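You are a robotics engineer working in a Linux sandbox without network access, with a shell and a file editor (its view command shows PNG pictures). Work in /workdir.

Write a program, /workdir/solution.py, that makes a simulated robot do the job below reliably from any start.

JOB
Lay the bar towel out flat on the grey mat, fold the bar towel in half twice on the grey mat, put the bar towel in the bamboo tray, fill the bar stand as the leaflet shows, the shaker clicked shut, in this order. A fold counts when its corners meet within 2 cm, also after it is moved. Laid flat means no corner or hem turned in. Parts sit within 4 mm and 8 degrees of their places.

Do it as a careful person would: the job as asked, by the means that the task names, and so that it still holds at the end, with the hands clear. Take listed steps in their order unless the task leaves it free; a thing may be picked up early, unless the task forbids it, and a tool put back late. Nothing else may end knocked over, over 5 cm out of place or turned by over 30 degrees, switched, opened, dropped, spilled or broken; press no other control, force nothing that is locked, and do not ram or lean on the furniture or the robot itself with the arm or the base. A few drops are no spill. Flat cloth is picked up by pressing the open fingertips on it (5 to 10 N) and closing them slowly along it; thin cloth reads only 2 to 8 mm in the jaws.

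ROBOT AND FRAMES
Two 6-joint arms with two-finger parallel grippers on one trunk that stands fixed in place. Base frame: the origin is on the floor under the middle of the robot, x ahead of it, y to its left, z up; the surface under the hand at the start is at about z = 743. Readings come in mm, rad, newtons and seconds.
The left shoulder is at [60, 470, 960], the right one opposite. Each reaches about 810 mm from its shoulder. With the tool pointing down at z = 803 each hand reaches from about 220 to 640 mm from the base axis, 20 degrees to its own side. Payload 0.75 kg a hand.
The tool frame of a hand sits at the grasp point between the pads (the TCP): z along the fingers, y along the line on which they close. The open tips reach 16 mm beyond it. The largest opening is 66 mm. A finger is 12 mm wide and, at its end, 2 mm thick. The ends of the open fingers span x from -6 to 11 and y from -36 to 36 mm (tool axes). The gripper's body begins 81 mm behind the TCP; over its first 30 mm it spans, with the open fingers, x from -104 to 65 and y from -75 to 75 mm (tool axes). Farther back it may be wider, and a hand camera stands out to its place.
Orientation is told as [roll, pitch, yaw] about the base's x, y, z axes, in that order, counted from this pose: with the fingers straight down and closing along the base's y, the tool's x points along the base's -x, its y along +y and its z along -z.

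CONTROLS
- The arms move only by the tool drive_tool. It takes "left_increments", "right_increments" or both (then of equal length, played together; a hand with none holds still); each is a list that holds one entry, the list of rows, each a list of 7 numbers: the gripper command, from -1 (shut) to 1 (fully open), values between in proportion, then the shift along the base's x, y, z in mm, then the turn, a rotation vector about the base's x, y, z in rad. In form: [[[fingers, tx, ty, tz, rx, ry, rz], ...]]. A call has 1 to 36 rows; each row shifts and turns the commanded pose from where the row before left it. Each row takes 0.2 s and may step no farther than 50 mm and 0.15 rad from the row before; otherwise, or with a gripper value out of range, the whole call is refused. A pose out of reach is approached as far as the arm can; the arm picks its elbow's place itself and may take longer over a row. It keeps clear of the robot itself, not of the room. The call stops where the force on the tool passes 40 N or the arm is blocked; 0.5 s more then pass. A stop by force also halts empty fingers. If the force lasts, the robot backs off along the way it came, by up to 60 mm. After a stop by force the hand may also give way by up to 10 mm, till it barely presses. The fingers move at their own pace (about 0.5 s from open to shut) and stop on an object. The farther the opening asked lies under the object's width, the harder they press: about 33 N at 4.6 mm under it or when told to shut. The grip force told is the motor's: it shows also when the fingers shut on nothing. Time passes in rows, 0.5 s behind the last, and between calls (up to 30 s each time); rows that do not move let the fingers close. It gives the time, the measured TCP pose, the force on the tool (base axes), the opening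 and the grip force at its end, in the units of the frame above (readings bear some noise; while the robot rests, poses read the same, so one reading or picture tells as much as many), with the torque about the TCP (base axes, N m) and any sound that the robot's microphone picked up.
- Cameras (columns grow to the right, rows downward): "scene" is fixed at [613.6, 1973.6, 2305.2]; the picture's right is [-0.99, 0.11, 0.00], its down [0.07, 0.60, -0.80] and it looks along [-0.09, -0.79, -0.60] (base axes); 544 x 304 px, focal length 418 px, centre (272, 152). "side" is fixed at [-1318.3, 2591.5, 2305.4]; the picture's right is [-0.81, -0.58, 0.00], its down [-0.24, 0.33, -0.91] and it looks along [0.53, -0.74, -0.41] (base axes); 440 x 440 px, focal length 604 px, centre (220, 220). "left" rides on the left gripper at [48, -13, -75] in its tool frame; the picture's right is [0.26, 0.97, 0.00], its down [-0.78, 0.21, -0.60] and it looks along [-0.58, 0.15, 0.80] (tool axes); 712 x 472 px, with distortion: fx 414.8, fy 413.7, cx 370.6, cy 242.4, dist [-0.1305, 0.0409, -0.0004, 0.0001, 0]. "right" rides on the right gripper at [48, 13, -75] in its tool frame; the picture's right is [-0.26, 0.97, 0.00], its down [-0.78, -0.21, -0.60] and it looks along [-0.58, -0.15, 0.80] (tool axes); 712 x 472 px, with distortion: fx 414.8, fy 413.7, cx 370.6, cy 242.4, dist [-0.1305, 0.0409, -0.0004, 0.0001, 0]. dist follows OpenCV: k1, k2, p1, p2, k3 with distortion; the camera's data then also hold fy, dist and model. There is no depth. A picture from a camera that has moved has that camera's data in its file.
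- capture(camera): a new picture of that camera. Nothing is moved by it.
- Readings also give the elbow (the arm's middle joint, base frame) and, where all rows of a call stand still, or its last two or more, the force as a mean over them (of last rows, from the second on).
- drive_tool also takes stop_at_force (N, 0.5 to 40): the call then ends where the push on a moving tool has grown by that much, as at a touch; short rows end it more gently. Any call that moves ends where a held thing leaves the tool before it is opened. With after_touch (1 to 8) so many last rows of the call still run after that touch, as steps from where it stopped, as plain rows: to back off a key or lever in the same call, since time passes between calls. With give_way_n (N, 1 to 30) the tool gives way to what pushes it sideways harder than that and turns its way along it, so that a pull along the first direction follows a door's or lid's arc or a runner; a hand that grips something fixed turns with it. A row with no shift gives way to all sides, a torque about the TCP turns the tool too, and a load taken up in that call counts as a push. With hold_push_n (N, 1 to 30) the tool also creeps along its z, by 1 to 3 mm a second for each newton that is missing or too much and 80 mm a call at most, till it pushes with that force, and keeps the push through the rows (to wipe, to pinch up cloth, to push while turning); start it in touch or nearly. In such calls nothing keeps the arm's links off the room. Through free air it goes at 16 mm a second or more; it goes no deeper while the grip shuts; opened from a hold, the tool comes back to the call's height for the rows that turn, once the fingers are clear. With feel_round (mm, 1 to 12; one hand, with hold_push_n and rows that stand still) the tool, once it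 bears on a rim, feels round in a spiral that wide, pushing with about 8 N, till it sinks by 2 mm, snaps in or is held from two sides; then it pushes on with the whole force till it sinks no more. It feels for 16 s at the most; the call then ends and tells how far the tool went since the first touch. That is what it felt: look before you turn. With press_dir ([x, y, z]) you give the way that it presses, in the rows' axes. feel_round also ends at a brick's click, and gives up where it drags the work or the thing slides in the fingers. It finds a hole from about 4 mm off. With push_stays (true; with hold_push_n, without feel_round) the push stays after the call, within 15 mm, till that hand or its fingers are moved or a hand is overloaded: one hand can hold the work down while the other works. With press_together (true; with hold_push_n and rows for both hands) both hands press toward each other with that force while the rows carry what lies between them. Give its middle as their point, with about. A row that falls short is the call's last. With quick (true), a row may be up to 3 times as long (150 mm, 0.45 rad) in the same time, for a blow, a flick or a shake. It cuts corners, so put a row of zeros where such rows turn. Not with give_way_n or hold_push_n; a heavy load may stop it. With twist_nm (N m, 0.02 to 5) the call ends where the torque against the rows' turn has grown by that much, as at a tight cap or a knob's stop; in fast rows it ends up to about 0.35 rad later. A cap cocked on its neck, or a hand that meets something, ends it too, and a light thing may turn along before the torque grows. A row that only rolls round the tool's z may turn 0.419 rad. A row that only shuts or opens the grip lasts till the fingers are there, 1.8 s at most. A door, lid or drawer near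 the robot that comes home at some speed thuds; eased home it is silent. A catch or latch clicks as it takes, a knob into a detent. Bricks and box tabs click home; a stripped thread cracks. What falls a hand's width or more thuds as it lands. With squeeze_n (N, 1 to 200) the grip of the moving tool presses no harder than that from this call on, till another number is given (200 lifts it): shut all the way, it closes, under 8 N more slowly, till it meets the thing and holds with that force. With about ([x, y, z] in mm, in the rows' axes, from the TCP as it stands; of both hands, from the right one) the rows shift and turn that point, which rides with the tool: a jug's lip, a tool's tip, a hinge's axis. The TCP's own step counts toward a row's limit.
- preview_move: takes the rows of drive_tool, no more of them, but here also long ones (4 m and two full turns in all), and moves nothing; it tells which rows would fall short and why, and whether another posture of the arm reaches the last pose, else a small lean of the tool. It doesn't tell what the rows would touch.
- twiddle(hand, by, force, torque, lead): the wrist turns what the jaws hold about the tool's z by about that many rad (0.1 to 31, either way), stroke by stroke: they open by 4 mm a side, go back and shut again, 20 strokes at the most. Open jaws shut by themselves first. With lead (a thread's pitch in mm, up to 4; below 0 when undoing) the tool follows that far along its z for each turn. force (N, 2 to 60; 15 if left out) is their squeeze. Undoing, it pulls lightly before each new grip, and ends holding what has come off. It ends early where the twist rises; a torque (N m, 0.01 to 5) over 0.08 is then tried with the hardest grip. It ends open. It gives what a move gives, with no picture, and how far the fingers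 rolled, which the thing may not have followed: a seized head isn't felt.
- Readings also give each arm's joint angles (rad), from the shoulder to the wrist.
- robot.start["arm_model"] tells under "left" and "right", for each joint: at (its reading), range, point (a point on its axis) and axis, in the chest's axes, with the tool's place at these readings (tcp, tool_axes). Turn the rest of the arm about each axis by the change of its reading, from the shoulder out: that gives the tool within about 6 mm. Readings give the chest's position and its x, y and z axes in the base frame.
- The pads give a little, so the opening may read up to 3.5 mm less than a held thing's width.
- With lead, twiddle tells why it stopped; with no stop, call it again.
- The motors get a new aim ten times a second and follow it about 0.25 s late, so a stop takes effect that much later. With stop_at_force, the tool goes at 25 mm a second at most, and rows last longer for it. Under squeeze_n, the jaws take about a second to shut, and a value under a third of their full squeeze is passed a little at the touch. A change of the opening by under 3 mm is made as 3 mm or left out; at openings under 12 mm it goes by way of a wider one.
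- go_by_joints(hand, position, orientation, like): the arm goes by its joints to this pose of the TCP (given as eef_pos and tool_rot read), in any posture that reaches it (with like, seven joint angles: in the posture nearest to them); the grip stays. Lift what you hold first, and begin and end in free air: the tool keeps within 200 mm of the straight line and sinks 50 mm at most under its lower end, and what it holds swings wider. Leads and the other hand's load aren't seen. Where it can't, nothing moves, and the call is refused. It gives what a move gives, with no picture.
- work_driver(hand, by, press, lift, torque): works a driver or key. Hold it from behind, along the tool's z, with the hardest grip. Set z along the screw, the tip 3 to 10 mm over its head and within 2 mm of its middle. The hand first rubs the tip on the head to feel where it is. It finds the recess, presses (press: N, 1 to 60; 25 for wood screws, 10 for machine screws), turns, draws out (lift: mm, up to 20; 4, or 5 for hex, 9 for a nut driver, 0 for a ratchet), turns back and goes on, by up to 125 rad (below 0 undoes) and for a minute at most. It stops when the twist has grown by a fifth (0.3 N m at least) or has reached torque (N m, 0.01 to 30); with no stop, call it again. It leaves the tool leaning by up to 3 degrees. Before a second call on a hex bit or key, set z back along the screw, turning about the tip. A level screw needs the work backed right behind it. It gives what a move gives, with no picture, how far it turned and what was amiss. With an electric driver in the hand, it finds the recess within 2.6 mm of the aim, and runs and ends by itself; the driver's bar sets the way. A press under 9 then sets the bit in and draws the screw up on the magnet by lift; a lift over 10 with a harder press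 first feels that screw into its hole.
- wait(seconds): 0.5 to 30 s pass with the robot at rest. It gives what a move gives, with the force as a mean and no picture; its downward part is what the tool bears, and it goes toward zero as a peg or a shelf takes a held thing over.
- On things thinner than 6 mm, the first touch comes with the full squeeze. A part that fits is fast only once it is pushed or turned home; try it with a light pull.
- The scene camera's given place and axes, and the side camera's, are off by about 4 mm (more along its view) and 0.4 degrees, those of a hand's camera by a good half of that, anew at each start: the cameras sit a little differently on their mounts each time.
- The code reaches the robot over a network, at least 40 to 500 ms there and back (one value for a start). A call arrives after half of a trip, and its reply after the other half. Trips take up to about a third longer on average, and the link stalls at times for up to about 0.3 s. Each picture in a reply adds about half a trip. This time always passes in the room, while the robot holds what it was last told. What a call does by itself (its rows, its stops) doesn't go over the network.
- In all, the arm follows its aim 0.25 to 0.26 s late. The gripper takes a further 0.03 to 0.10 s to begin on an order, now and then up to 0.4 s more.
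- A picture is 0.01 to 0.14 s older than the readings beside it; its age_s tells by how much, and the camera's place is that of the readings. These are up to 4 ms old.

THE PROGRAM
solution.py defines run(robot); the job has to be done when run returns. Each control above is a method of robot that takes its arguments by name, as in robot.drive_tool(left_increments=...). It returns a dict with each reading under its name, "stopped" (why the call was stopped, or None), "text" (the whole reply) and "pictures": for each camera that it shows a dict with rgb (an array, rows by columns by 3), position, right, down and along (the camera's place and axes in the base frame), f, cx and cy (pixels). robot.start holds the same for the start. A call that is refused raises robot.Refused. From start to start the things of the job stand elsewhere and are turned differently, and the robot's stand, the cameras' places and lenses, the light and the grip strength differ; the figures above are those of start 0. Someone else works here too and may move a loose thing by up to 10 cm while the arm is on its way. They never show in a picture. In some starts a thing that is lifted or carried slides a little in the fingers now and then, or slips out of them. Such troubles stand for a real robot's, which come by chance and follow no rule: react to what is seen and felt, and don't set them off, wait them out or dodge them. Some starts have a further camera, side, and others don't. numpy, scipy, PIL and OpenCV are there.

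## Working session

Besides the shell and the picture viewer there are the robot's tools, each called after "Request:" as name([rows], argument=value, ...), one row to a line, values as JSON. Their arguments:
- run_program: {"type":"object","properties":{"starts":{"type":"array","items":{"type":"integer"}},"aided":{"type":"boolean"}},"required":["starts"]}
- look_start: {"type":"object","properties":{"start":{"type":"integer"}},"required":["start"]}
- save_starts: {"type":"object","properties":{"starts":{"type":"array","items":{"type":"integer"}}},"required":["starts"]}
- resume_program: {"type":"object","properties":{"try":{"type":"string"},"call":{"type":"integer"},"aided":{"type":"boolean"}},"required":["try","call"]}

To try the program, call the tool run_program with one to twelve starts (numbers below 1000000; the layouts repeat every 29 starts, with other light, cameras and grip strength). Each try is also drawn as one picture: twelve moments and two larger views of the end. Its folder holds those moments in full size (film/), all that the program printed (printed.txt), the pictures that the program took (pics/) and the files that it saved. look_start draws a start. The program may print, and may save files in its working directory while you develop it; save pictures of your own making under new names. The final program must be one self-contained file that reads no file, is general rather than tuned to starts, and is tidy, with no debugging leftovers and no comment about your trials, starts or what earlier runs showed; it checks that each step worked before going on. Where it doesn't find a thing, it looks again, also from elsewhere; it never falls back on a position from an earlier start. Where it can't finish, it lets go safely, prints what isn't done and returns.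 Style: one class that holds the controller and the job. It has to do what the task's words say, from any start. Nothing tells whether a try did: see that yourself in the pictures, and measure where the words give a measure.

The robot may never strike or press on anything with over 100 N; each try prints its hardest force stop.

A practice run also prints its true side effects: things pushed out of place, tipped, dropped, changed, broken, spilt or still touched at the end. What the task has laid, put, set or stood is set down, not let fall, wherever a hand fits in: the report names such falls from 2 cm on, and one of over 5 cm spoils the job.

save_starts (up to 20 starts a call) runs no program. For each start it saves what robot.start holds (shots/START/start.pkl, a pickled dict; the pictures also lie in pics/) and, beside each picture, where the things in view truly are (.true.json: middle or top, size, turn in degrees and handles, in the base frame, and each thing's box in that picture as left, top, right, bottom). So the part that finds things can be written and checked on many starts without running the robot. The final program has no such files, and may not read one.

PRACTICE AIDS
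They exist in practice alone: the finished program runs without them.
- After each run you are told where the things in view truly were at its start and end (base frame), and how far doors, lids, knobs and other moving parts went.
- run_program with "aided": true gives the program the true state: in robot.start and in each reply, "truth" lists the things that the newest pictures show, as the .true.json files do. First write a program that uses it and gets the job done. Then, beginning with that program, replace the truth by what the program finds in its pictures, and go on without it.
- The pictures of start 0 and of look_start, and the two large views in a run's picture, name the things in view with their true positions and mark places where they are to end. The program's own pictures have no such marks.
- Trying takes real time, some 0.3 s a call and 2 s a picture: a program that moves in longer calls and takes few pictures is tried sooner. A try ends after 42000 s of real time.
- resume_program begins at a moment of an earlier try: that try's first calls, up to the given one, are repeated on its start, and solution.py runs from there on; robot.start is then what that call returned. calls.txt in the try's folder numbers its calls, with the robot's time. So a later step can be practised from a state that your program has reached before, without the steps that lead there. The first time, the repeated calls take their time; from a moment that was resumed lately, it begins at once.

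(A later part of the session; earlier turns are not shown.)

```bash
cd /workdir && cat src/30_cloth_vision.py src/90_main.py
```

```text
    # ------------------------------------------------------------------ seeing the towel

    def look_at(self, hand, target, heading, distance=450.0):
        """A picture of a place, as steeply from above as the arm allows, between its open fingers."""
        for lean in np.arange(-0.1, 0.95, 0.1):
            pose = self.viewing_pose(hand, target, attitude(heading, lean), distance)
            if self.reach(hand, pose) is not None:
                break
        self.opening[hand] = FULL_OPENING
        self.swing({hand: pose})
        return self.look(hand)

    def see_towel(self, view):
        """Add to a view what it shows of the towel on the table: its patch of the chart and its outline's corners."""
        seen = view["seen"] = chart(view, ~self.finger_shadow[view["hand"]], CLOTH_Z) > 0.99
        view["tint"] = np.minimum(chart(view, magenta(view["rgb"]), CLOTH_Z), 0.5)
        least = np.interp(chart(view, view["rgb"][..., 1], CLOTH_Z), [140, 210], [0.33, 0.2])
        purple = grow(grow((view["tint"] > least) & seen, -1), 1)
        towel = view["towel"] = ndimage.binary_fill_holes(largest_patch(grow(grow(purple, 9), -9)))
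        view.update(middle=None, corners=[])
        if towel.sum() > 1500:
            view["middle"] = chart_points(np.argwhere(towel), CLOTH_Z).mean(0)
            view["outline"] = outline(towel, CLOTH_Z)
            view["free"] = on_chart(grow(seen, -4), view["outline"]) > 0.5
            view["corners"] = list(self.outline_corners(view))
        return view

    @staticmethod
    def outline_corners(view):
        """The towel's own corners, lying flat, score high: square, straight, with a stripe along one side."""
        points = view["outline"]
        ahead, behind = np.roll(points, -22, 0) - points, np.roll(points, 22, 0) - points
        angles = (bearing(behind.T) - bearing(ahead.T)) % (2 * np.pi)
        sharpest = (angles < 2.4) & (angles == ndimage.minimum_filter1d(angles, 31, mode="wrap"))
        for i in np.flatnonzero(sharpest & ndimage.minimum_filter1d(view["free"], 41, mode="wrap")):
            lines = [fit_line(points[(i + way * np.arange(5, 35)) % len(points)]) for way in (1, -1)]
            middles, sides, scatter = map(np.array, zip(*lines))
            point = meet(middles, sides)[0]
            point = point if norm(point - points[i]) < 6 else points[i]
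            steps = np.arange(4.0, 38.0)[:, None]
            patch = on_chart(view["tint"], point + steps[:, None] * sides[0] + steps * sides[1])
            likeness, long, margin = max(
                (correlation(turned, -np.exp(-((steps.T - margin - off) / 4.5) ** 2) + 0 * steps), long, margin)
                for long, turned in enumerate((patch, patch.T)) for margin in STRIPE_MARGINS for off in (-1, 0, 1))
            yield {"point": point, "inward": turn(angles[i] / 2 * UP) @ unit(ahead[i]), "long": sides[long],
                   "short": sides[1 - long], "margin": margin,
                   "like": likeness, "cos": sides[0] @ sides[1], "scatter": scatter,  #DBG
                   "score": likeness - abs(sides[0] @ sides[1]) / 2 - scatter.max() / 6}

    @staticmethod
    def open_length(view, corner):
        """How far from a corner, along its hems, the stripes show that the towel lies flat and uncovered."""
        for length in range(40, 100, 5):
            depth = np.arange(5.0, length - 5)
            points = corner["point"] + np.outer(depth, corner["short"]) + np.outer(length - depth, corner["long"])
            off = (depth - corner["margin"] + 25 + np.arange(-3, 4)[:, None] * length / 80) % STRIPE_PITCH - 25
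            if max(correlation(on_chart(view["tint"], points), -np.exp(-(row / 4.5) ** 2)) for row in off) < 0.6:
                break
        return length

    @staticmethod
    def stripe_direction(view, around, radius):
        """The way that the towel's stripes mostly run near a point."""
        cells = np.argwhere(grow(view["towel"], -5))
        cells = tuple(cells[norm(chart_points(cells, around[2]) - around) < radius].T)
        slope = [ndimage.gaussian_filter(view["tint"], 2, order)[cells] for order in ((1, 0), (0, 1))]
        return compass(np.angle(((slope[0] + 1j * slope[1]) ** 2).sum()) / 2 + np.pi / 2)

    def find_towel(self):
        """A view that has the towel in its middle, wherever on the table it lies."""
        for x, y, heading in ((-30, -120, 1.3), (160, -360, 0.1), (0, 100, 1.3), (-40, -400, -0.3), (220, -100, 0.7),
                              (200, -560, -0.3)):
            view = self.see_towel(self.look_at("right", self.mat + [x, y, 0], heading))
            if view["middle"] is not None:
                beside = view["middle"][1] < self.mat[1] - 270
                heading = self.outward("right", view["middle"]) if beside else 1.3
                view = self.see_towel(self.look_at("right", view["middle"], heading))
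            if view["middle"] is not None:
                return view
        raise Trouble("the towel is not to be seen")

    def measure_towel(self, views):
        """How the towel lies, from two views from opposite sides: its rectangle, and how far each corner falls short."""
        one, other = views
        covered = (one["towel"] | ~one["seen"]) & (other["towel"] | ~other["seen"]) & (one["towel"] | other["towel"])
        if covered.sum() < 3000:
            return None
        points = chart_points(np.argwhere(covered), CLOTH_Z)
        middle, axes, size = rectangle(points)
        blunt = size.sum() / 2 - ((points - middle) @ axes @ [[1, 1, -1, -1], [1, -1, 1, -1], [0, 0, 0, 0]]).max(0)
        self.say('RECT', size.round(), blunt.max().round()); self.tw()  #DBG
        return {"points": points, "middle": middle, "axes": axes, "size": size, "blunt": blunt, "views": views}

    @staticmethod
    def check_outline(towel, size, within):
        """Pass on a folded towel whose outline leaves no room for corners that lie apart."""
        if towel is None or (np.abs(towel["size"] - size) > within).any() or towel["blunt"].max() > 20:
            raise Trouble("the corners of the folded towel do not meet")
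        return towel

    @staticmethod
    def top_shortfall(view, towel):
        """How far before the folded towel's open end the outer stripe of its top layer breaks off."""
        points = towel["middle"] + np.dstack(np.mgrid[25:90, 0:115]) @ towel["axes"].T[:2]
        tint, inside = on_chart(view["tint"], points), grow(on_chart(view["towel"], points) > 0.5, -2)
        white = ndimage.uniform_filter1d(np.clip(1 - tint / np.percentile(tint, 80), 0, 1) * inside, 5, 0)
        track = [white[:, 3].argmax()] * 6
        for column in white.T[6:]:
            low = max(track[-5] - 2, 0)
            if column[low:low + 5].max() < 0.6 * white[track[0], 3]:
                break
            track.append(low + column[low:low + 5].argmax())
        return towel["size"][1] / 2 - len(track)

    def check_folds(self, towel):
        """Pass on a twice folded towel whose corners meet."""
        self.check_outline(towel, TOWEL_HALF - [2, 3], 12)
        self.say('short', [round(self.top_shortfall(view, towel)) for view in towel["views"]])  #DBG
        if np.mean([self.top_shortfall(view, towel) for view in towel["views"]]) > 13:
            raise Trouble("the top layer of the folded towel falls short")
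        return towel

    def inspect_corner(self, hand, place):
        """Look closely at the corner of the towel's outline that lies near a place."""
        corners = self.see_towel(self.look_at(hand, place - [0, SIDE[hand] * 10, 0], -SIDE[hand] * 1.2, 260))["corners"]
        return max((corner for corner in corners if norm(corner["point"] - place) < 70),
                   key=lambda corner: 30 * corner["score"] - norm(corner["point"] - place),
                   default={"point": place, "score": -1.0})

    def inspect_hems(self, towel):
        """The corners of the laid towel's near (-1) and far (1) hem, by hand."""
        points = towel["points"]
        return {way: {hand: self.inspect_corner(hand, points[(points @ towel["axes"] @ [way, SIDE[hand], 0]).argmax()])
                      for hand in HANDS} for way in (-1, 1)}

    def lies_flat(self, towel, hems, within):
        """Whether the hems and all four corners lie where those of the whole towel belong, square on the mat."""
        points = np.array([corner["point"] for hem in hems.values() for corner in hem.values()])
        offsets = np.abs((points - points.mean(0)) @ towel["axes"])[:, :2] - TOWEL_HALF
        flaws = np.r_[offsets.ravel(), (towel["size"] - 2 * TOWEL_HALF) * [1.5, 1], 0.6 * towel["blunt"]]
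        self.say('flat?', [round(100 * c['score']) for h in hems.values() for c in h.values()], np.abs(offsets).max().round())  #DBG
        return np.abs(flaws).max() < within and (np.abs(points - self.mat)[:, :2] < MAT_HALF + 10).all()

    def find_edge(self, hand, corner, along, inward, inset):
        """The point on a straight side of the towel at some distance from a corner of its outline, from a close look."""
        view = self.see_towel(self.look_at(hand, corner + inset / 2 * along, -SIDE[hand] * 1.25, 280))
        if view["middle"] is not None:
            points = on_level(view, project(view, view["outline"][view["free"]]), CLOTH_Z + 1) - corner
            run, depth = (points[norm(points) < 150] @ np.c_[along, inward]).T
            end = run[depth < 70].min(initial=np.inf)
            side = depth[(np.abs(run - end - max(inset, 24)) < 12) & (depth < 70)]
            if len(side) > 5:
                return corner + (end + inset) * along + np.median(side) * inward
        raise Trouble("the towel's edge is not where it should be")

    def survey_mat(self):
        """Look at the mat from both sides. Tells how the towel lies."""
        goals = {}
        for hand in HANDS:
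            for back in range(0, 160, 8):
                goals[hand] = self.mat + [-75, SIDE[hand] * (320 + back), 370 - back / 3], attitude(-SIDE[hand] * np.pi / 2)
                if self.reach(hand, goals[hand]) is not None:
                    break
        self.opening = dict.fromkeys(HANDS, FULL_OPENING)
        self.swing(goals)
        return self.measure_towel([self.see_towel(self.look(hand)) for hand in HANDS])

    def survey_strip(self, begin, length):
        """Look at the strip's left part, which begins near a point. Tells the pose of its far left corner."""
        view = self.see_towel(self.look_at("left", at_height(begin + [0, length / 2, 0], CLOTH_Z), -1.45, 220 + 0.6 * length))
        view["towel"][:, :int(begin[1] - CHART_ORIGIN[1])] = False
        self.swing({"left": self.resting_pose("left")})
        strip = self.check_outline(self.measure_towel([view, view]), [TOWEL_HALF[0] - 2, length], [12, 45])
        return strip["middle"] + strip["axes"][:, :2] @ strip["size"] / 2, strip["axes"]

    def see_tray(self, view):
        """The best match in a view for the tray's rim, a thin bright line on wood: its strength, middle and yaw."""
        light = cv2.GaussianBlur(np.log(chart(view, view["rgb"][..., 1], TRAY_RIM_Z) + 15), (0, 0), 1.2)
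        wood = (view["rgb"][..., 0] > 1.2 * view["rgb"][..., 2]) & ~self.finger_shadow[view["hand"]]
        layers = np.dstack([light, chart(view, wood, TRAY_RIM_Z)])[::2, ::2]
        half = np.round((TRAY_HALF + 3) / 2).astype(int)
        matches = []
        for degrees in np.arange(-90, 90, 1.5):
            warp = cv2.getRotationMatrix2D((175, 125), -degrees, 1) + [[0, 0, 25], [0, 0, 75]]
            light, wood = np.moveaxis(cv2.warpAffine(layers, warp, (400, 400)), 2, 0)
            sides = []
            for axis in (0, 1):
                ridge = light - np.maximum(np.roll(light, 3, axis), np.roll(light, -3, axis))
                line = ndimage.uniform_filter1d(np.clip(ridge / 0.1, 0, 1) * wood, 2 * half[1 - axis] - 12, 1 - axis)
                sides += [np.roll(line, way * half[axis], axis) for way in (1, -1)]
            match = np.sort(sides, axis=0)[:3].mean(0)
            row, column = np.unravel_index(match.argmax(), match.shape)
            cell = 2 * cv2.invertAffineTransform(warp) @ [column, row, 1]
            matches.append((match.max(), chart_points(cell[None, ::-1], TRAY_Z)[0], np.radians(degrees)))
        return max(matches, key=lambda match: match[0])

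    def find_tray(self):
        """Note the pose of the tray's floor, with y along its long sides."""
        for x, y, heading in ((-60, -400, -0.5), (-60, -400, 0.6), (60, -420, 0.0), (-40, -520, -0.3), (0, -280, 0.6)):
            view = self.look_at("right", self.mat + [x, y, 0], heading, 480)
            strength, middle, yaw = self.see_tray(view)
            self.say('tray', strength, middle, yaw)  #DBG
            if strength > 0.3:
                self.tray = middle, turn(yaw * UP)
                return
        raise Trouble("the bamboo tray is not to be seen")

    def survey_tray(self):
        return self.measure_towel([self.see_towel(self.look_at("right", self.tray[0], heading, 330)) for heading in (-1.5, 1.5)])

    # ------------------------------------------------------------------ the job

    def clear_hands(self):
        self.set_fingers(HANDS, FULL_OPENING, 3)
        self.clear_hand()
        self.swing({hand: self.resting_pose(hand) for hand in HANDS})

    def work(self):
        undone = {"the towel is not folded and in the tray": self.put_towel_away,
                  "the bar stand is not filled": self.fill_stand}
        try:
            self.calibrate()
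            self.survey_bar()
            self.find_tray()
            for message, step in list(undone.items()):
                step()
                del undone[message]
        except (Trouble, self.robot.Refused) as trouble:
            print(f"Not done: {', and '.join(undone)}, because {trouble}.")
        self.clear_hands()


def run(robot):
    Bartender(robot).work()
```

```bash
cd /workdir && cat src/60_bar.py; cat tools/f1.py
```

```text
    # ------------------------------------------------------------------ filling the stand

    def room(self, points, skip=()):
        """How far points stay from the robot's beam, the tray's rim and the bar things, also while they rise.

        The low rim needs only half as much room as the rest.
        """
        gaps = [np.maximum(points[:, 0] - BEAM_X, points[:, 2] - BEAM_Z).min()]
        if self.tray is not None:
            beside = np.abs((np.abs((points - self.tray[0]) @ self.tray[1])[:, :2] - TRAY_HALF - 3).max(1)) - 3
            gaps.append(2 * np.maximum(beside, points[:, 2] - TRAY_RIM_Z).min())
        if self.stand is not None:
            local = (points - self.stand[:3]) @ turn(self.stand[3] * UP)
            gaps.append(np.c_[np.abs(local[:, :2]) - STAND_HALF, local[:, 2]].max(1).min())
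        for name, foot in self.parts.items():
            if name not in skip:
                local = points - foot
                gaps.append((np.c_[local[:, 2], norm(local[:, :2])][:, None] - PROFILES[name]).max(2).min())
        return min(gaps)

    def seat(self, name):
        """Where a part's foot belongs."""
        if name in SITS_ON:
            top = self.parts[SITS_ON[name]] + PROFILES[SITS_ON[name]][-1, 0] * UP
        else:
            top = self.stand[:3] + HOLES[name][0] * compass(self.stand[3])
        return top - GRIPS[name][1] * UP

    def route(self, name, lean, first, last):
        """Poses that carry a part, clear of the others, from over its place to over its seat."""
        foot, seat = self.parts[name], self.seat(name)
        asides = wrap(last - self.outward("left", seat)), wrap(first - self.outward("left", foot))
        position, rotation = grip_pose(name, 0, 0, lean)
        shape = np.r_[hand_shape(grip_width(name)), (ring(-10, PROFILES[name][:, 1].max())[0] - position) @ rotation]
        level, stations = seat[2] + GRIPS[name][1] + 25, []
        for place, aside in zip(np.linspace(seat, foot, 20), np.linspace(*asides, 20)):
            stations.append([place, self.outward("left", place) + aside])
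            while self.room(placed(self.aloft("left", *grip_pose(name, at_height(place, level), stations[-1][1], lean)),
                                   shape), [name]) < 14:
                level += 10
            for station in stations[-2:]:
                station[0] = at_height(station[0], level)
        return [self.aloft("left", *grip_pose(name, place, heading, lean)) for place, heading in stations[::-1]]

    def plan_move(self, name, twist=None):
        """The lean and the two headings of a grip that best clears the other parts; it may have to turn the part."""
        hand = hand_shape(min(grip_width(name) + 16, FULL_OPENING))
        shaker = ["tin", "dome", "cap"] if name in SITS_ON else [name]

        def merit(place, heading, lean, skip):
            pose = grip_pose(name, place, heading, lean)
            postures = [self.reach("left", raised(pose, rise)) for rise in (-10, 30, 70)]
            if any(joints is None or abs(joints[5]) > 2.8 for joints in postures) or np.ptp(postures, axis=0).max() > 1:
                return -np.inf
            room, stretch = self.room(placed(pose, hand), skip), norm(placed(pose, -200 * UP) - self.shoulder("left"))
            return (min(room, 14) + min(room, 30) / 8 - max(stretch - 560, 0) / 10
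                    - wrap(heading - self.outward("left", place)) ** 2 / 2)

        plans = []
        headings = np.radians(np.arange(0, 360, 10))
        for lean in np.arange(0.0, 0.75, 0.1):
            taking = np.array([merit(self.parts[name], heading - (twist or 0), lean, [name]) for heading in headings])
            for i, heading in enumerate(headings):
                first = taking.argmax() if twist is None else i
                total = taking[first] + merit(self.seat(name), heading, lean, shaker) - 8 * lean
                plans.append((total, lean, headings[first] - (twist or 0), heading))
        total, *plan = max(plans)
        self.say('plan', name, total, np.degrees(plan))  #DBG
        if total == -np.inf:
            raise Trouble(f"the {name} cannot be brought to its place")
        return plan

    def look_over(self, place, heading, lean):
        """A picture from the empty left hand, over a place and higher than all the parts."""
        self.opening["left"] = FULL_OPENING
        self.swing({"left": self.aloft("left", at_height(place, OVER_BAR_Z), attitude(heading, lean))})
        return self.look("left")

    def look_down_at(self, target, heading, lean):
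        return self.look_over(target - (30 + (OVER_BAR_Z - target[2]) * np.tan(lean)) * compass(heading), heading, lean)

    def check_part(self, name, view):
        foot, quality = self.fit_part([view], name, self.parts[name])
        self.say('check', name, foot - self.parts[name], quality, self.off(name, foot), self.tr(name).get('tilt'))  #DBG
        if quality < GOOD_FIT:
            raise Trouble(f"the {name} is not where it should be")
        self.parts[name] = foot

    def check_stand(self, name, heading, lean):
        """Find the stand's exact place, with the hand held as it will work at a part's seat. Tells the view."""
        for aside, lean in ((0, lean), (1.2, 0.1), (-1.2, 0.1)):
            view = self.look_down_at(at_height(self.seat(name), STAND_Z), heading + aside, lean)
            stand, quality = self.fit_stand([view], self.stand)
            self.say('stand', (stand - self.stand) * [1, 1, 1, 100], stand[2], quality)  #DBG
            if quality > GOOD_FIT:
                break
        else:
            raise Trouble("the stand is not where it was")
        for seated in self.seated:
            self.parts[seated] = self.parts[seated] + (stand - self.stand)[:3]
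        self.stand = stand
        return view

    def label_turn(self):
        """Look at the bottle from all round. Tells how far to turn it for its label to face the stand's front."""
        headings = self.outward("left", self.parts["bottle"]) + np.array([-2.3, -0.9, 0.9, 2.3])
        views = [self.look_over(self.parts["bottle"] - 150 * compass(heading), heading, 0.25) for heading in headings]
        self.say('label', np.degrees(wrap(self.see_label(views) - self.mat_yaw - np.radians(self.tr('bottle')['yaw'] - 90))))  #DBG
        return wrap(self.stand[3] - np.pi / 2 - self.see_label(views))

    def levers(self, point):
        """How a point of the left tool moves with each joint."""
        position, rotation, points, axes = self.chain("left", self.joints("left"))
        return np.cross(axes, position + rotation @ point - points)

    def lower(self, point, target, gate, least):
        """Lower a point of the left tool toward a target till something bears it, or it is at the least height.

        Waist and wrist, which have little play, keep it over the target, with most care at the height of the gate.
        Tells the height that is left.
        """
        for _ in range(40):
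            miss = target - placed(self.pose("left"), point)
            self.say('   lower', -miss, 0, self.force('left'))  #DBG
            if self.force("left")[2] > TOUCH_FORCE or -miss[2] < least + 1:
                break
            drop = np.clip((-miss[2] - gate) / 3, 3.5, 10)
            if 0 < -miss[2] - gate < 7 and norm(miss[:2]) > 0.9:
                drop = 1.5
            joints = self.reach("left", raised(self.pose("left"), -drop), self.joints("left"))
            if joints is None:
                raise Trouble("the left hand is at the end of its reach")
            joints += np.linalg.pinv(self.levers(point)[:, :2].T * [1, 0, 0, 0, 1, 0]) @ (0.7 * miss[:2])
            if self.follow({"left": [joints]}):
                raise Trouble("the left hand was stopped on its way down")
        return -miss[2]

    def holds_part(self):
        return self.gap("left") > self.opening["left"] + 2

    def take_part(self, name, heading, lean):
        """Grip a part after a last look at it, and note its pose in the tool frame."""
        self.check_part(name, self.look_down_at(self.parts[name] + GRIPS[name][0] / 2 * UP, heading, lean))
        foot, height = self.parts[name], GRIPS[name][0]
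        position, rotation = grip_pose(name, foot, heading, lean)
        self.opening["left"] = grip_width(name) + 16
        self.glide({"left": [self.aloft("left", at_height(position, OVER_BAR_Z), rotation), (position + 35 * UP, rotation)]}, 20)
        if self.lower(PAD, foot + height * UP, 0, 0) > 6:
            raise Trouble(f"the fingers did not get down to the {name}")
        self.set_fingers(["left"], grip_width(name) - 10, 5)
        self.say('grip', self.gap('left'), grip_width(name))  #DBG
        if abs(self.gap("left") - grip_width(name)) > 5:
            raise Trouble(f"the fingers missed the {name}")
        position, rotation = self.pose("left")
        foot = (foot - position) @ rotation
        self.held = foot - [0, (foot + height * rotation[2])[1], 0], rotation.T

    def carry_part(self, name, poses):
        """Lift a part gently, and lead it through poses."""
        for path, step in ((poses[:1], 10), (poses[1:], 25)):
            if self.glide({"left": path}, step) or not self.holds_part():
                raise Trouble(f"the {name} slipped or was stopped on its way")

    def press(self, point, force):
        """Press straight down with a point of the left tool, and let up again."""
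        joints, bend = self.joints("left"), -force * self.levers(point)[:, 2] / 1000 * JOINT_GIVE
        slack = np.clip(self.slack["left"] + bend / JOINT_PLAY, -1, 1) - self.slack["left"]
        self.drive({"left": increments([self.aim_of("left", joints + part * bend, self.slack["left"] + part * slack)
                                        for part in (0, 0.25, 0.5, 0.75, 1, 1, 1, 1, 0.5, 0)])})
        self.say('press', force, placed(self.pose('left'), point) - placed(self.true_pose('left', joints), point), self.now['left_contact_force'], self.clicks, self.now['stopped'])  #DBG

    def click_home(self, point):
        """Press ever harder with a point of the left tool till a click is heard. Tells whether it was."""
        for force in (10, 17, 23, 28, 33):
            if not self.clicks:
                self.press(point, force)
        return self.clicks > 0

    def close_cap(self, heading, lean):
        """Press the cap home with the shut fingertips, as it would slide in a grip."""
        top, rotation, tip = self.parts["cap"] + PROFILES["cap"][-1, 0] * UP, attitude(heading, lean), lowest_tip(lean)
        self.set_fingers(["left"], 0, 3)
        self.glide({"left": [(top + 20 * UP - rotation @ tip, rotation)]}, 10)
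        done = abs(self.lower(tip, top, 0, -10)) < 7 and self.click_home(tip)
        self.clear_hand()
        if not done:
            raise Trouble("the cap does not click shut")

    def set_down(self, name, place, depth, rotation):
        """Lower a held part, upright, to a place at some depth under a rim. Tells the height that is left."""
        self.glide({"left": [(place + (depth + 32) * UP - rotation @ self.held[0], rotation)]}, 15)
        self.fit_held(name, place)
        if name != "cap":
            rotation = turn(np.cross(rotation @ self.held[1][:, 2], UP)) @ rotation
        self.glide({"left": [(place + (depth + 20) * UP - rotation @ self.held[0], rotation)]}, 15)
        return self.lower(self.held[0], place, depth, -12)

    def insert(self, name, rotation):
        """Set a held part into its seat; where it meets the rim, lift it and try a little aside."""
        depth, self.clicks = GRIPS[name][1], 0
        for n, aside in enumerate(((0, 0), (0, 0), (-2, 0), (2, 0), (0, 2), (0, -2))):
            place = self.seat(name) + at_height(rotation[:, :2] @ aside, 0)
            height = self.set_down(name, place, depth, rotation)
            self.say('height', n, height, self.clicks)  #DBG
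            if not self.holds_part():
                break
            if height < 6 and (name != "dome" or self.click_home(self.held[0])):
                return
        raise Trouble(f"the {name} did not go into its place")

    def put_back(self, name, route):
        nearest = np.argmin([norm((pose[0] - self.pose("left")[0])[:2]) for pose in route])
        if nearest:
            self.carry_part(name, route[nearest::-1])
        self.set_down(name, self.parts[name], 0, route[0][1])

    def move_part(self, name):
        """Bring a part to its seat, and see that it is there. If it does not go in, it is put back."""
        lean, first, last = self.plan_move(name, self.label_turn() if name == "bottle" else None)
        view = self.check_stand(name, last, lean)
        if name in SITS_ON:
            self.check_part(SITS_ON[name], view)
        self.take_part(name, first, lean)
        self.mark('held' + name)  #DBG
        route = self.route(name, lean, first, last)
        try:
            self.carry_part(name, route)
            self.insert(name, attitude(last, lean))
        except Trouble:
            if self.holds_part():
                self.put_back(name, route)
            raise
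        self.release_part()
        self.parts[name] = self.seat(name)
        if name in HOLES:
            self.check_part(name, self.check_stand(name, last, lean))
            if norm((self.parts[name] - self.seat(name))[:2]) > 10:
                raise Trouble(f"the {name} does not sit in its hole")
        elif not self.clicks:
            self.close_cap(last, lean)
        self.seated.append(name)

    def clear_hand(self):
        """Raise the left hand over all the parts."""
        position, rotation = self.pose("left")
        if position[2] < OVER_BAR_Z - 10:
            self.glide({"left": [self.aloft("left", at_height(position, OVER_BAR_Z), rotation)]}, 15)

    def release_part(self):
        self.set_fingers(["left"], min(self.gap("left") + 16 + 10 * (not self.holds_part()), FULL_OPENING), 4)
        self.clear_hand()
        self.swing({"right": self.resting_pose("right")})

    def fill_stand(self):
        for _ in range(8):
            missing = self.survey_bar()
            try:
                for name in list(GRIPS)[len(self.seated):]:
                    if name in missing or "stand" in missing:
                        raise Trouble(f"the {' and the '.join(missing)} cannot be found")
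                    self.move_part(name)
                return
            except Trouble as trouble:
                self.say('Trouble:', trouble, self.now['stopped'], self.pose('left')[0])  #DBG
                reason = trouble
                self.release_part()
        raise reason
# f1.py GLOB..: fold-1 pinch pose and outcome
import sys; sys.path[:0]=['/workdir/dev']
from rig import *
for d in sorted(sum((glob.glob('/workdir/runs/'+g) for g in sys.argv[1:]),[])):
    b=Off(d); C=calls(d); T=None; flat=None
    for l in open(d+'/out.txt'):
        m=re.match(r'\[(\d+)\] +(.*)',l)
        if not m: continue
        n,t=int(m[1]),m[2]
        if t.startswith('TRUE'):
            T=np.array(eval(t[5:t.index(']]')+2]))
            if flat and flat[2]:
                n0,F,_=flat; flat=None
                i=next(i for i,c in enumerate(C) if c[0]>n0 and 'hold_push_n' in c[2]); o=[]
                for h in HANDS:
                    k=[j for j in range(4) if SIDE[h]*(F[j,1]-F[:,1].mean())>0]; near,far=sorted(k,key=lambda j:F[j,0])
                    r=[]
                    for c in C[i-1],C[i]:
                        b.now=c[3]; R=b.pose(h)[1]; r+=[(b.tip(h)-b.mat)[0]-F[k,0].mean(),52*R[2,1]*np.sign(R[0,1])]
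                    o.append('%s x%5.1f>%5.1f dz%5.1f>%5.1f F%4.1f out %3d %3d'%(h[0],r[0],r[2],r[1],r[3],b.force(h)[2],*(T[far]-T[near])[:2]))
                print(d[14:].replace('start',''),n0,*o,'STOP%d'%b.gap('left') if C[i][3]['stopped'] else '')
        if t.startswith('MARK flat'): flat=[n,T,0]
        if t.startswith('MARK f1') and flat: flat[2]=1
```

```bash
cd /workdir && cat src/50_bar_vision.py; cat dev/full.py; cat dev/bar2.py
```

```text
    # ------------------------------------------------------------------ seeing the bar parts

    def fingers_in(self, view):
        """The pixels of a view that its own hand's fingers hide."""
        if view["gap"] > FULL_OPENING - 2:
            return self.finger_shadow[view["hand"]]
        shape, mask = hand_shape(view["gap"]), np.zeros(view["rgb"].shape[:2], np.uint8)
        for side in (1, -1):
            finger = shape[(shape[:, 2] > -56) & (side * shape[:, 1] > 0)]
            cv2.fillConvexPoly(mask, cv2.convexHull(project(view, placed(view["tool"], finger)).astype(np.int32)), 1)
        return grow(mask, 4)

    def see_edges(self, view):
        """Add to a view its colour gradients, and how clearly an edge runs through each pixel (as a double angle)."""
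        if "slopes" not in view:
            image = cv2.GaussianBlur(np.log(view["rgb"].astype(np.float32) + 25), (0, 0), 1.0)
            dx, dy = view["slopes"] = [cv2.Sobel(image, -1, *order) / 8 for order in ((1, 0), (0, 1))]
            tensor = np.dstack([(dx * dx - dy * dy).sum(2), 2 * (dx * dy).sum(2), (dx * dx + dy * dy).sum(2)])
            tensor = cv2.GaussianBlur(tensor, (0, 0), 0.8)
            gold = np.clip((-0.22 - magenta(view["rgb"])) / 0.12, 0, 1)
            dark = np.clip((0.55 - view["rgb"].max(2) / np.percentile(view["rgb"].max(2), 65)) / 0.15, 0, 1)
            clear = ~self.fingers_in(view)
            view["cues"] = (np.dstack([tensor[..., :2] / (tensor[..., 2:] + 0.0025), gold, dark, clear])
                            * clear[..., None]).astype(np.float32)
        return view

    @staticmethod
    def traced(view, points, tangents):
        """Pixels and normals of edge points."""
        pixels = project(view, points)
        return pixels, unit(project(view, points + 0.2 * tangents) - pixels)[:, ::-1] * [-1, 1]

    def likeness(self, views, name, profile, feet):
        """How well the views agree that a round shape stands at each place of a small patch."""
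        middle = feet.mean(0)
        total, weight = 0.0, 0.7
        for view in views:
            if in_picture(view, project(view, middle + profile[-1, 0] / 2 * UP), -20):
                points, tangents = silhouette(profile, view["eye"] - middle)
                angles = 2 * bearing(self.traced(view, points + middle, tangents)[1].T)
                core = np.linspace(0, profile[-1, 0] * UP, 8)
                pixels = project(view, feet[:, None] + np.r_[core, points]).astype(np.float32)
                inner, cues = np.split(cv2.remap(self.see_edges(view)["cues"], pixels, None, cv2.INTER_LINEAR), [8], 1)
                gold, dark = inner[..., 2].mean(1), inner[..., 3].mean(1)
                tone = {"bottle": dark - gold, "muddler": 0.5 - gold, "hole": 0.5 - gold}.get(name, gold)
                seen = cues[..., 4].mean(1)
                total += (cues[..., 0] * np.cos(angles) + cues[..., 1] * np.sin(angles)).mean(1) + 0.25 * tone * seen
                weight += seen
        return np.broadcast_to(total / weight, len(feet))

    def likeness_map(self, views, name, profile, grid):
        tiles = [np.split(band, band.shape[1] // 20, axis=1) for band in np.split(grid, len(grid) // 20)]
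        return np.block([[self.likeness(views, name, profile, tile.reshape(-1, 3)).reshape(20, 20) for tile in band]
                         for band in tiles])

    def in_sight(self, eye, points, ignore):
        """Whether points are hidden neither by the stand's top nor by a part."""
        crossing = eye + (points - eye) * (self.stand[2] - eye[2]) / (points[:, 2:] - eye[2])
        aside = (np.abs((crossing - self.stand[:3]) @ turn(self.stand[3] * UP))[:, :2] > STAND_HALF).any(1)
        seen = aside | (points[:, 2] > self.stand[2] - 6)
        for name, foot in self.parts.items():
            if name not in ignore:
                seen &= ~hidden_by(PROFILES[name], eye - foot, points - foot)
        return seen

    def fit_edges(self, views, model, values, freedom, ignore=(), enough=20):
        """Adjust the values of a model, which tells its edge points for a view, till they lie on the views' edges.

        Tells the values and the share of points that met an edge.
        """
        first = values = np.array(values, float)
        for reach in (7.0, 3.0, 1.5):
            found = []
            for view in views:
                points, tangents, place = model(view, values)
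                spots = place(values, points)
                pixels, normals = self.traced(view, spots, place(values, points + tangents) - spots)
                keep = in_picture(view, pixels) & (sample(self.see_edges(view)["cues"][..., 4], pixels) > 0.9)
                keep &= self.in_sight(view["eye"], spots, ignore)
                if keep.sum() < 8:
                    continue
                pixels, normals, scale = pixels[keep], normals[keep], view["f"] / norm(spots[keep] - view["eye"])
                steps = np.linspace(-1, 1, 61)
                probes = (pixels[:, None] + (reach * scale + 1)[:, None, None] * steps[:, None] * normals[:, None])
                dx, dy = (cv2.remap(slope, probes.astype(np.float32), None, cv2.INTER_CUBIC) for slope in view["slopes"])
                nx, ny = normals.T[..., None, None]
                strength = (norm(dx * nx + dy * ny) - norm(dy * nx - dx * ny)) * (1 - 0.4 * steps ** 2)
                hits = probes[np.arange(len(probes)), strength.argmax(1)]
                found.append((view, points[keep], hits, normals, np.clip(strength.max(1) / 0.05, 0, 1), 0.5 + 0.4 * scale))
            if not found:
                return first, 0.0

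            def misses(values):
                return np.concatenate([((project(view, place(values, points)) - hits) * normals).sum(1) / blur
                                       for view, points, hits, normals, _, blur in found])

            trust = np.concatenate([entry[4] for entry in found])
            values = least_squares(lambda v: np.r_[trust * soften(misses(v), reach / 2), (v - first) / freedom], values).x
        return values, (trust * (np.abs(misses(values)) < 1.3)).sum() / max(len(trust), enough)

    def fit_part(self, views, name, foot, rise=0.05):
        """The exact place of an upright part that stands near foot, and how well it fits there."""
        def model(view, foot):
            return *silhouette(PROFILES[name], view["eye"] - foot), np.add

        return self.fit_edges(views, model, foot, [20, 20, rise], [name])

    def side_view(self, place):
        """A picture of a place from the right hand, shifted so that it agrees with the left one about the stand."""
        station = self.mat + [40, -20, 190]
        self.swing({"right": self.aloft("right", station, attitude(bearing(place - station), 0.45))})
        view = self.look("right")
        stand, quality = self.fit_stand([view], self.stand)
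        shift = place - stand[:3] - turn((stand - self.stand)[3] * UP) @ (place - self.stand[:3])
        self.say('side', shift, quality)  #DBG
        return dict(view, eye=view["eye"] + shift) if quality > GOOD_FIT else view

    def fit_held(self, name, place):
        """See from two sides how a part has shifted and tipped in the fingers, and note its pose in the tool frame."""
        views, grip = [self.side_view(place), self.look("left")], GRIPS[name][0] * UP
        tool, pivots = self.pose("left"), np.array([[0, 1, 0], np.cross([0, 1, 0], self.held[1][:, 2])])

        def pose(values):
            rotation = turn(values[3:] @ pivots) @ self.held[1]
            return placed(self.held, grip) + values[:3] - rotation @ grip, rotation

        def model(view, values):
            foot, rotation = pose(values)
            eye = ((view["eye"] - tool[0]) @ tool[1] - foot) @ rotation
            return *silhouette(PROFILES[name], eye), lambda values, points: placed(tool, placed(pose(values), points))

        near, far = (self.fit_edges(views, model, np.zeros(5), freedom, [name])
                     for freedom in np.outer([1, 4], [1, 0.4, 0.7, 0.015, 0.006]))
        self.held = pose(far[0] if far[1] > near[1] + 0.06 else near[0])
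        self.say('held', near[0] * [1, 1, 1, 57, 57], near[1], far[0] * [1, 1, 1, 57, 57], far[1], self.off(name, placed(tool, placed(self.held, PROFILES[name][-1, 0] / 2 * UP)) - PROFILES[name][-1, 0] / 2 * UP), 57 * (tool[1] @ self.held[1])[:2, 2], self.tr(name).get('tilt'))  #DBG

    def fit_stand(self, views, stand):
        """The exact x, y, z and yaw of the stand's top, and how well it fits there."""
        pieces = [(ring(0, radius)[0] + [along, 0, 0], ring(0, radius)[1]) for along, radius in HOLES.values()]
        corners = np.array([[1, 1, 0], [1, -1, 0], [-1, -1, 0], [-1, 1, 0]]) * [*STAND_HALF, 0]
        pieces += [(np.linspace(a, b, 14)[1:-1], np.tile(unit(b - a), (12, 1))) for a, b in zip(corners, np.roll(corners, 1, 0))]

        def place(values, points):
            return points @ turn(-values[3] * UP) + values[:3]

        return self.fit_edges(views, lambda *_: (*map(np.concatenate, zip(*pieces)), place), stand, [20, 20, 1, 0.2],
                              enough=80)

    def search_stand(self, views, grid):
        """Find the stand by its holes and by the parts that are in them."""
        maps = [self.likeness_map(views, name, PROFILES[name], grid + (STAND_Z - TABLE_Z - GRIPS[name][1]) * UP)
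                if name in self.seated else self.likeness_map(views, "hole", np.array([[STAND_Z - TABLE_Z, radius]]), grid)
                for name, (_, radius) in HOLES.items()]
        yaws = np.radians(np.arange(0, 360, 2))
        votes = np.array([sum(ndimage.shift(likeness, -along / 3 * compass(yaw)[:2], order=1)
                              for likeness, (along, _) in zip(maps, HOLES.values())) for yaw in yaws])
        best = np.unravel_index(votes.argmax(), votes.shape)
        self.stand = np.r_[grid[best[1:]][:2], STAND_Z, yaws[best[0]]]
        for name in self.seated:
            self.parts[name] = self.seat(name)

    def search_bar(self, views):
        """Find the stand and the loose parts anywhere beside the mat. Tells the names of what was not found."""
        x, y = np.mgrid[150:810:3, 60:720:3]
        grid = np.dstack([x, y + self.mat[1], np.full(x.shape, TABLE_Z)])
        self.search_stand(views, grid)
        free = (np.abs((grid - self.stand[:3]) @ turn(self.stand[3] * UP))[..., :2] > STAND_HALF + 5).any(2)
        loose = [name for name in GRIPS if name not in self.seated]
        maps = {name: self.likeness_map(views, name, PROFILES[name], grid) for name in loose}
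        while maps:
            name = max(maps, key=lambda name: (maps[name] * free).max())
            self.parts[name] = grid[np.unravel_index((maps.pop(name) * free).argmax(), free.shape)]
            free &= norm(grid - self.parts[name]) > PROFILES[name][:, 1].max() + 12
        quality = {}
        self.stand, quality["stand"] = self.fit_stand(views, self.stand)
        for name in loose:
            fits = [self.fit_part(views, name, self.parts[name])]
            if name == loose[0] and fits[0][1] < GOOD_FIT + 0.15:
                fits.append(self.fit_part(views, name, self.seat(name), 3))
            self.parts[name], quality[name] = max(fits, key=lambda fit: fit[1])
        self.say('bar', {n: round(100 * q) for n, q in quality.items()})  #DBG
        return [name for name in quality if quality[name] < GOOD_FIT]

    def survey_bar(self):
        """Look at the bar things from several sides, and from more if need be. Tells the names of what is missing."""
        views = []
        self.swing({"right": self.resting_pose("right")})
        for stations in (((380, 360, 0.9), (380, 430, -0.6), (540, 380, 0.0), (450, 330, -1.3)),
                         ((560, 540, 0.4), (300, 560, 1.4), (290, 300, -1.8), (540, 200, -0.5))):
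            views += [self.look_at("left", np.array([x, self.mat[1] + y, STAND_Z]), heading, 440) for x, y, heading in stations]
            missing = self.search_bar(views)
            if not missing:
                break
        return missing

    def see_label(self, views):
        """The heading of the bottle's label, a patch that is bluer than the glass below it."""
        out = compass(np.radians(np.arange(360)))
        total, weight = np.zeros((2, 360)), 0.02
        for view in views:
            foot = self.fit_part([view], "bottle", self.parts["bottle"])[0]
            points = foot + 15.5 * out + np.r_[8:23:2, 30:45:2][:, None, None] * UP
            pixels = project(view, points)
            blue = sample(np.log((view["rgb"][..., 2] + 10.0) / (view["rgb"][..., 0] + 10.0)), pixels)
            seen = np.maximum((unit((view["eye"] - foot) * [1, 1, 0]) * out).sum(1) - 0.4, 0)
            seen *= sample(view["cues"][..., 4], pixels).min(0) * self.in_sight(view["eye"], points[8], ["bottle"])
            contrast = blue[8:].mean(0) - blue[:8].mean(0)
            total += seen * np.array([contrast, ndimage.gaussian_filter1d(contrast, 4, order=1, mode="wrap")])
            weight += seen
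        contrast, slope = total / weight
        sides = np.roll(slope, LABEL_DEGREES // 2) - np.roll(slope, -(LABEL_DEGREES // 2))
        return np.radians((ndimage.uniform_filter1d(contrast, LABEL_DEGREES, mode="wrap") + 3 * sides).argmax())
import sys; sys.path.insert(0,'/workdir/dev')
from ex import *
import job
job.TOWEL_TRIES=3; job.SPREAD_TRIES=10
def main(b):
    b.calibrate(); b.say(b.survey_bar()); b.find_tray(); b.mark('cal')
    try: b.put_towel_away(); b.say('DONE')
    except Trouble as e: b.say('TOWEL FAILED',e)
    b.mark('bar'); b.fill_stand(); b.say('BAR DONE'); b.clear_hands()
run=go(main)
import sys; sys.path.insert(0,'/workdir/dev')
from ex import *
def main(b):
    b.calibrate(); b.mark('cal'); b.fill_stand()
    b.say('DONE',(b.tr('bottle')['yaw']-b.tr('stand')['yaw']+180)%360-180)
run=go(main)
```

```bash
cd /workdir && python3 tools/f1.py '090_*' '089_*' '081_*' 2>&1 | cut -c1-170; cat dev/rig.py
```

```text
081_58 232 l x  4.2>  4.0 dz -0.1>  0.2 F 7.7 out   2  -2 r x  2.1>  3.6 dz -0.2>  0.1 F 8.1 out   1  -3 
081_59 165 l x  4.4>  1.4 dz -0.2> -0.3 F 8.2 out   0  -1 r x  2.7>  3.1 dz -0.0>  0.2 F 7.7 out  -4  -1 
081_61 120 l x  3.5>  3.9 dz  0.0> -0.1 F 7.4 out   7  -3 r x  4.4>  6.2 dz -0.0>  0.2 F 7.8 out  -1  -2 
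081_62 120 l x  4.1>  2.6 dz -0.0> -0.2 F 8.4 out   3   1 r x -1.6> -1.2 dz -0.1>  0.2 F 8.0 out   1  -2 
081_67 120 l x  3.4>  6.4 dz -0.6> -0.1 F 6.9 out   1   3 r x -0.3>  0.8 dz -0.1>  0.4 F 7.8 out   1   2 
081_67 423 l x  3.4>  3.1 dz -0.2> -0.2 F 7.6 out   2  -2 r x  6.9>  8.0 dz  0.2> -0.1 F 8.6 out  -9  13 
081_68 298 l x  2.7> -1.9 dz  0.1> -0.1 F 9.8 out   5  -2 r x  1.8>  2.0 dz  0.0>  0.1 F 7.3 out -11  26 STOP21
081_70 205 l x  1.9>  4.0 dz -0.0>  0.1 F 7.2 out   1  -2 r x  2.0>  5.1 dz -0.2>  0.4 F 7.8 out   1  -3 
081_71 294 l x  1.4> -0.3 dz  0.3>  0.1 F 8.5 out   3  -6 r x  5.9>  7.7 dz -0.2>  0.3 F 7.5 out  -2  -5 
081_72 121 l x  2.3>  2.2 dz  0.2>  0.0 F 7.8 out   2  -8 r x  4.0>  5.9 dz  0.1>  0.3 F 7.7 out   0 -10 
081_73 120 l x  6.0>  5.4 dz  0.1> -0.1 F 7.4 out   9  -3 r x  4.4>  7.7 dz -0.2>  0.2 F 7.4 out  -3  -1 
089_74 139 l x  4.8>  2.2 dz  0.1> -0.0 F 8.4 out   3  -1 r x  0.1>  2.1 dz -0.0> -0.0 F 7.7 out   0  -1 
089_74 262 l x  5.1>  0.9 dz  0.3> -0.0 F10.0 out   3 -10 r x  3.1>  5.0 dz -0.1> -0.1 F 8.4 out   0  -9 STOP21
089_75 129 l x -0.1> -1.1 dz -0.0> -0.1 F 8.3 out   3   3 r x  2.6>  4.2 dz  0.0>  0.3 F 8.4 out   0  -3 
089_75 305 l x  2.7>  4.4 dz -0.4> -0.1 F 8.0 out   4   1 r x  4.6>  6.4 dz  0.1>  0.1 F 7.5 out  -2   3 STOP12
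089_76 122 l x  4.4>  3.7 dz -0.0> -0.0 F 7.7 out   2   1 r x  2.8>  6.2 dz -0.1>  0.2 F 7.0 out  -1   1 STOP31
089_76 314 l x  2.7>  2.3 dz  0.4>  0.4 F 7.2 out   2 -11 r x  1.1>  5.4 dz -0.4>  0.3 F 7.5 out   1  -7 
089_77 138 l x  5.4>  3.8 dz  0.0> -0.1 F 7.8 out   2  -3 r x  3.6>  6.7 dz -0.2>  0.1 F 8.1 out  -1  -2 
089_77 323 l x  4.8>  4.6 dz  0.1>  0.1 F 7.4 out   2 -10 r x  1.0>  2.5 dz -0.1>  0.0 F 8.1 out   3 -20 
089_89 123 l x  3.5>  5.8 dz -0.4>  0.1 F 8.1 out   2  -1 r x  2.2>  3.6 dz -0.3> -0.0 F 8.8 out   0  -2 
089_89 348 l x  4.1>  6.6 dz -0.2>  0.4 F 7.2 out  -1   1 r x  2.8>  6.5 dz -0.1>  0.6 F 7.5 out  -1  -5 
089_92 400 l x  1.2>  0.9 dz  0.1>  0.0 F 8.4 out   0   1 r x  2.3>  5.0 dz -0.2>  0.3 F 7.8 out  -1   1 
089_93 123 l x  0.9> -1.3 dz  0.1> -0.1 F 7.6 out   4   3 r x  1.4>  3.8 dz  0.0>  0.1 F 8.3 out   0   0 
089_93 325 l x -4.6> -6.4 dz -0.3> -0.4 F 8.9 out   6   2 r x -5.5> -3.0 dz -0.1>  0.5 F 7.3 out  -6   0 STOP20
089_94 121 l x  4.5>  3.3 dz  0.1>  0.0 F 8.3 out   1   3 r x  2.4>  4.4 dz -0.2> -0.2 F 8.4 out  -2   1 
089_94 259 l x  5.1>  2.9 dz  0.2> -0.2 F 8.5 out   1  -5 r x  0.7>  3.6 dz -0.2>  0.8 F 7.5 out   0   0 
089_95 224 l x -2.4> -1.7 dz  0.0> -0.1 F 7.7 out   2   4 r x  4.6>  8.2 dz -0.1>  0.6 F 7.6 out   2   4 
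089_98 129 l x  3.6>  3.9 dz  0.1>  0.1 F 9.0 out   2  -4 r x  5.0>  5.2 dz  0.1>  0.1 F 8.3 out   1  -5 STOP30
089_98 206 l x  2.7>  5.4 dz -0.4>  0.2 F 6.5 out  -4  -4 r x  2.8>  1.3 dz  0.2> -0.0 F 8.8 out   1  -1 STOP41
090_100 188 l x  3.0>  1.3 dz -0.1> -0.3 F 8.7 out   2  -3 r x -0.5>  1.8 dz  0.0> -0.0 F 8.1 out  -1  -3 
090_101 121 l x  2.7>  1.3 dz -0.1> -0.2 F 8.2 out  -2 -18 r x  5.8>  8.5 dz -0.1>  0.3 F 7.8 out -18 -13 
090_102 493 l x  4.7>  6.5 dz -0.1>  0.3 F 7.9 out   3  -5 r x  4.2>  3.4 dz  0.1>  0.4 F 7.7 out   2  -1 
090_103 122 l x  8.0>  9.2 dz -0.2>  0.1 F 9.3 out -35  11 r x  0.7>  0.8 dz  0.4>  0.4 F 8.3 out   4  10 STOP31
090_103 253 l x  3.2>  2.3 dz -0.1> -0.0 F 8.0 out   1   5 r x -3.0>  0.6 dz -0.3>  0.0 F 8.2 out  -1   8 
090_104 121 l x  2.1>  2.8 dz -0.1>  0.2 F 7.3 out   1   0 r x -1.7>  0.5 dz -0.0>  0.2 F 8.1 out   1  -4 
090_87 213 l x  0.7> -1.5 dz  0.1> -0.1 F 7.5 out   1   1 r x  0.7>  2.2 dz -0.1>  0.4 F 7.8 out   0   9 
090_88 127 l x  5.3>  5.4 dz -0.1> -0.1 F 6.9 out   2   2 r x  0.9>  2.2 dz -0.1>  0.1 F 7.7 out   2   3 STOP42
090_90 296 l x  2.4>  2.8 dz -0.1>  0.2 F 7.2 out  -1   1 r x  2.9>  3.0 dz  0.1>  0.2 F 8.0 out   1   4 
090_91 120 l x  2.8>  1.5 dz  0.0> -0.1 F 9.2 out   3  -1 r x  0.7>  1.9 dz  0.0>  0.0 F 7.5 out   1  -2 STOP12
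090_96 121 l x  5.4>  4.7 dz  0.0>  0.1 F 7.9 out -22   5 r x -2.3> -1.0 dz -0.3>  0.2 F 8.0 out  -1   4 
090_97 123 l x  6.3>  2.6 dz  0.2> -0.1 F 8.0 out   2  -1 r x -1.0>  0.5 dz -0.1>  0.0 F 8.2 out   0  -1 
090_99 152 l x  7.5>  9.6 dz -0.0>  0.1 F 7.6 out   0   7 r x  0.9>  4.3 dz -0.1>  0.1 F 7.7 out   0   9 
import os
os.environ['OMP_NUM_THREADS']='1'; os.environ['OPENBLAS_NUM_THREADS']='1'
import sys,pickle,time,traceback,re,glob
from job import *
cv2.setNumThreads(1)
np.set_printoptions(precision=1,suppress=True,linewidth=220)
def mine(b,p): return (np.array(p,float)-b.truth['grey mat']['top'])@turn(-b.mat_yaw*UP)+b.mat
class Tap:
    def __init__(s,robot,rig): s._r=robot; s._g=rig; s.start=robot.start; s.Refused=robot.Refused
    def __getattr__(s,n):
        def f(**k):
            t=time.time(); o=getattr(s._r,n)(**k); g=s._g; g.n+=1
            if n!='capture': pickle.dump((g.n,n,k,{a:b for a,b in o.items() if a not in('truth','pictures','text')}),open('calls.pkl','ab'))
            if o.get('truth'): g.truth.update({x['name']:x for x in o['truth']})
            if n!='capture' and 'time' in o:
                hs=[h for h in HANDS if h+'_increments' in k]
                snd=[l for l in o['text'].split('\n') if re.search('sound|heard|click|thud|short|felt|feel',l)]
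                print(g.n,n,{a:b for a,b in k.items() if 'incr' not in a},'t',o['time'],'real',round(time.time()-t),*[(h[0],len(k[h+'_increments'][0]),o[h+'_eef_pos'],o[h+'_contact_force'],o[h+'_finger_gap']) for h in hs],o['stopped'] or '',snd or '',file=g.calls,flush=True)
            return o
        return f
class Rig(Bartender):
    def __init__(s,robot,state=None):
        s.n=0; s.truth={x['name']:x for x in robot.start.get('truth',[])}
        s.out=open('out.txt','w'); s.calls=open('moves.txt','w'); os.makedirs('v',exist_ok=True)
        s.start_no=int(re.search(r'start(\d+)',os.getcwd()).group(1))
        if state:
            s.__dict__.update(pickle.load(open(state,'rb'))); s.robot=Tap(robot,s); s.now=robot.start if 'left_eef_pos' in robot.start else s.now
        else: super().__init__(Tap(robot,s))
        pickle.dump((s.n,'start',{},{a:b for a,b in s.now.items() if a not in('truth','pictures','text')}),open('calls.pkl','wb'))
    def say(s,*a): print(f'[{s.n}]',*[np.round(x,2) if isinstance(x,float) else x for x in a],file=s.out,flush=True)
    def state(s): return {k:v for k,v in s.__dict__.items() if k not in('robot','out','calls')}
    def mark(s,name):
        pickle.dump(s.state(),open(f'state_{s.n}_{name}.pkl','wb')); s.say('MARK',name,'t',s.now.get('time'))
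    def look(s,hand):
        v=super().look(hand); w={k:x for k,x in v.items() if k!='rgb'}; w['png']=cv2.imencode('.jpg',v['rgb'][...,::-1],[1,97,cv2.IMWRITE_JPEG_SAMPLING_FACTOR,cv2.IMWRITE_JPEG_SAMPLING_FACTOR_444])[1]; w['truth']=dict(s.truth)
        pickle.dump(w,open(f'v/{s.n:04d}_{hand}.pkl','wb')); v['n']=s.n; return v
    def corners(s): return mine(s,s.truth['bar towel']['own_corners'])
    def tw(s):
        t=s.truth.get('bar towel')
        if t: s.say('   TRUE',np.round(s.corners()-s.mat).astype(int).tolist(),t['lies_open'],t['top_z'],{k:v for k,v in t.items() if k not in('name','centre','corners','own_corners','lies_open','top_z','box')} or '')
def loadv(f):
    v=pickle.load(open(f,'rb')); v['rgb']=cv2.imdecode(v['png'],1)[...,::-1].copy(); v['file']=f; v['n']=int(os.path.basename(f)[:4]); return v
class Off(Bartender):
    def __init__(s,f):
        if os.path.isdir(f): f=sorted(glob.glob(f+'/state_*.pkl'),key=os.path.getmtime)[-1]
        s.__dict__.update(pickle.load(open(f,'rb')))
    def say(s,*a): print(*a)
    def tw(s): pass
    def mark(s,n): pass
def _tr(s,name): return [t for n,t in s.truth.items() if n.endswith(name)][0]
def _foot(s,name):
    t=_tr(s,name); return mine(s,t['centre'])-PROFILES[name][-1,0]/2*UP
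def _off(s,name,foot):
    try: return foot-_foot(s,name)
    except Exception: return ''
for c in (Rig,Off): c.tr=_tr; c.foot=_foot; c.off=_off
def calls(d):
    f=open(d+'/calls.pkl','rb'); o=[]
    while True:
        try: o.append(pickle.load(f))
        except EOFError: return o
Off.corners=Rig.corners
```

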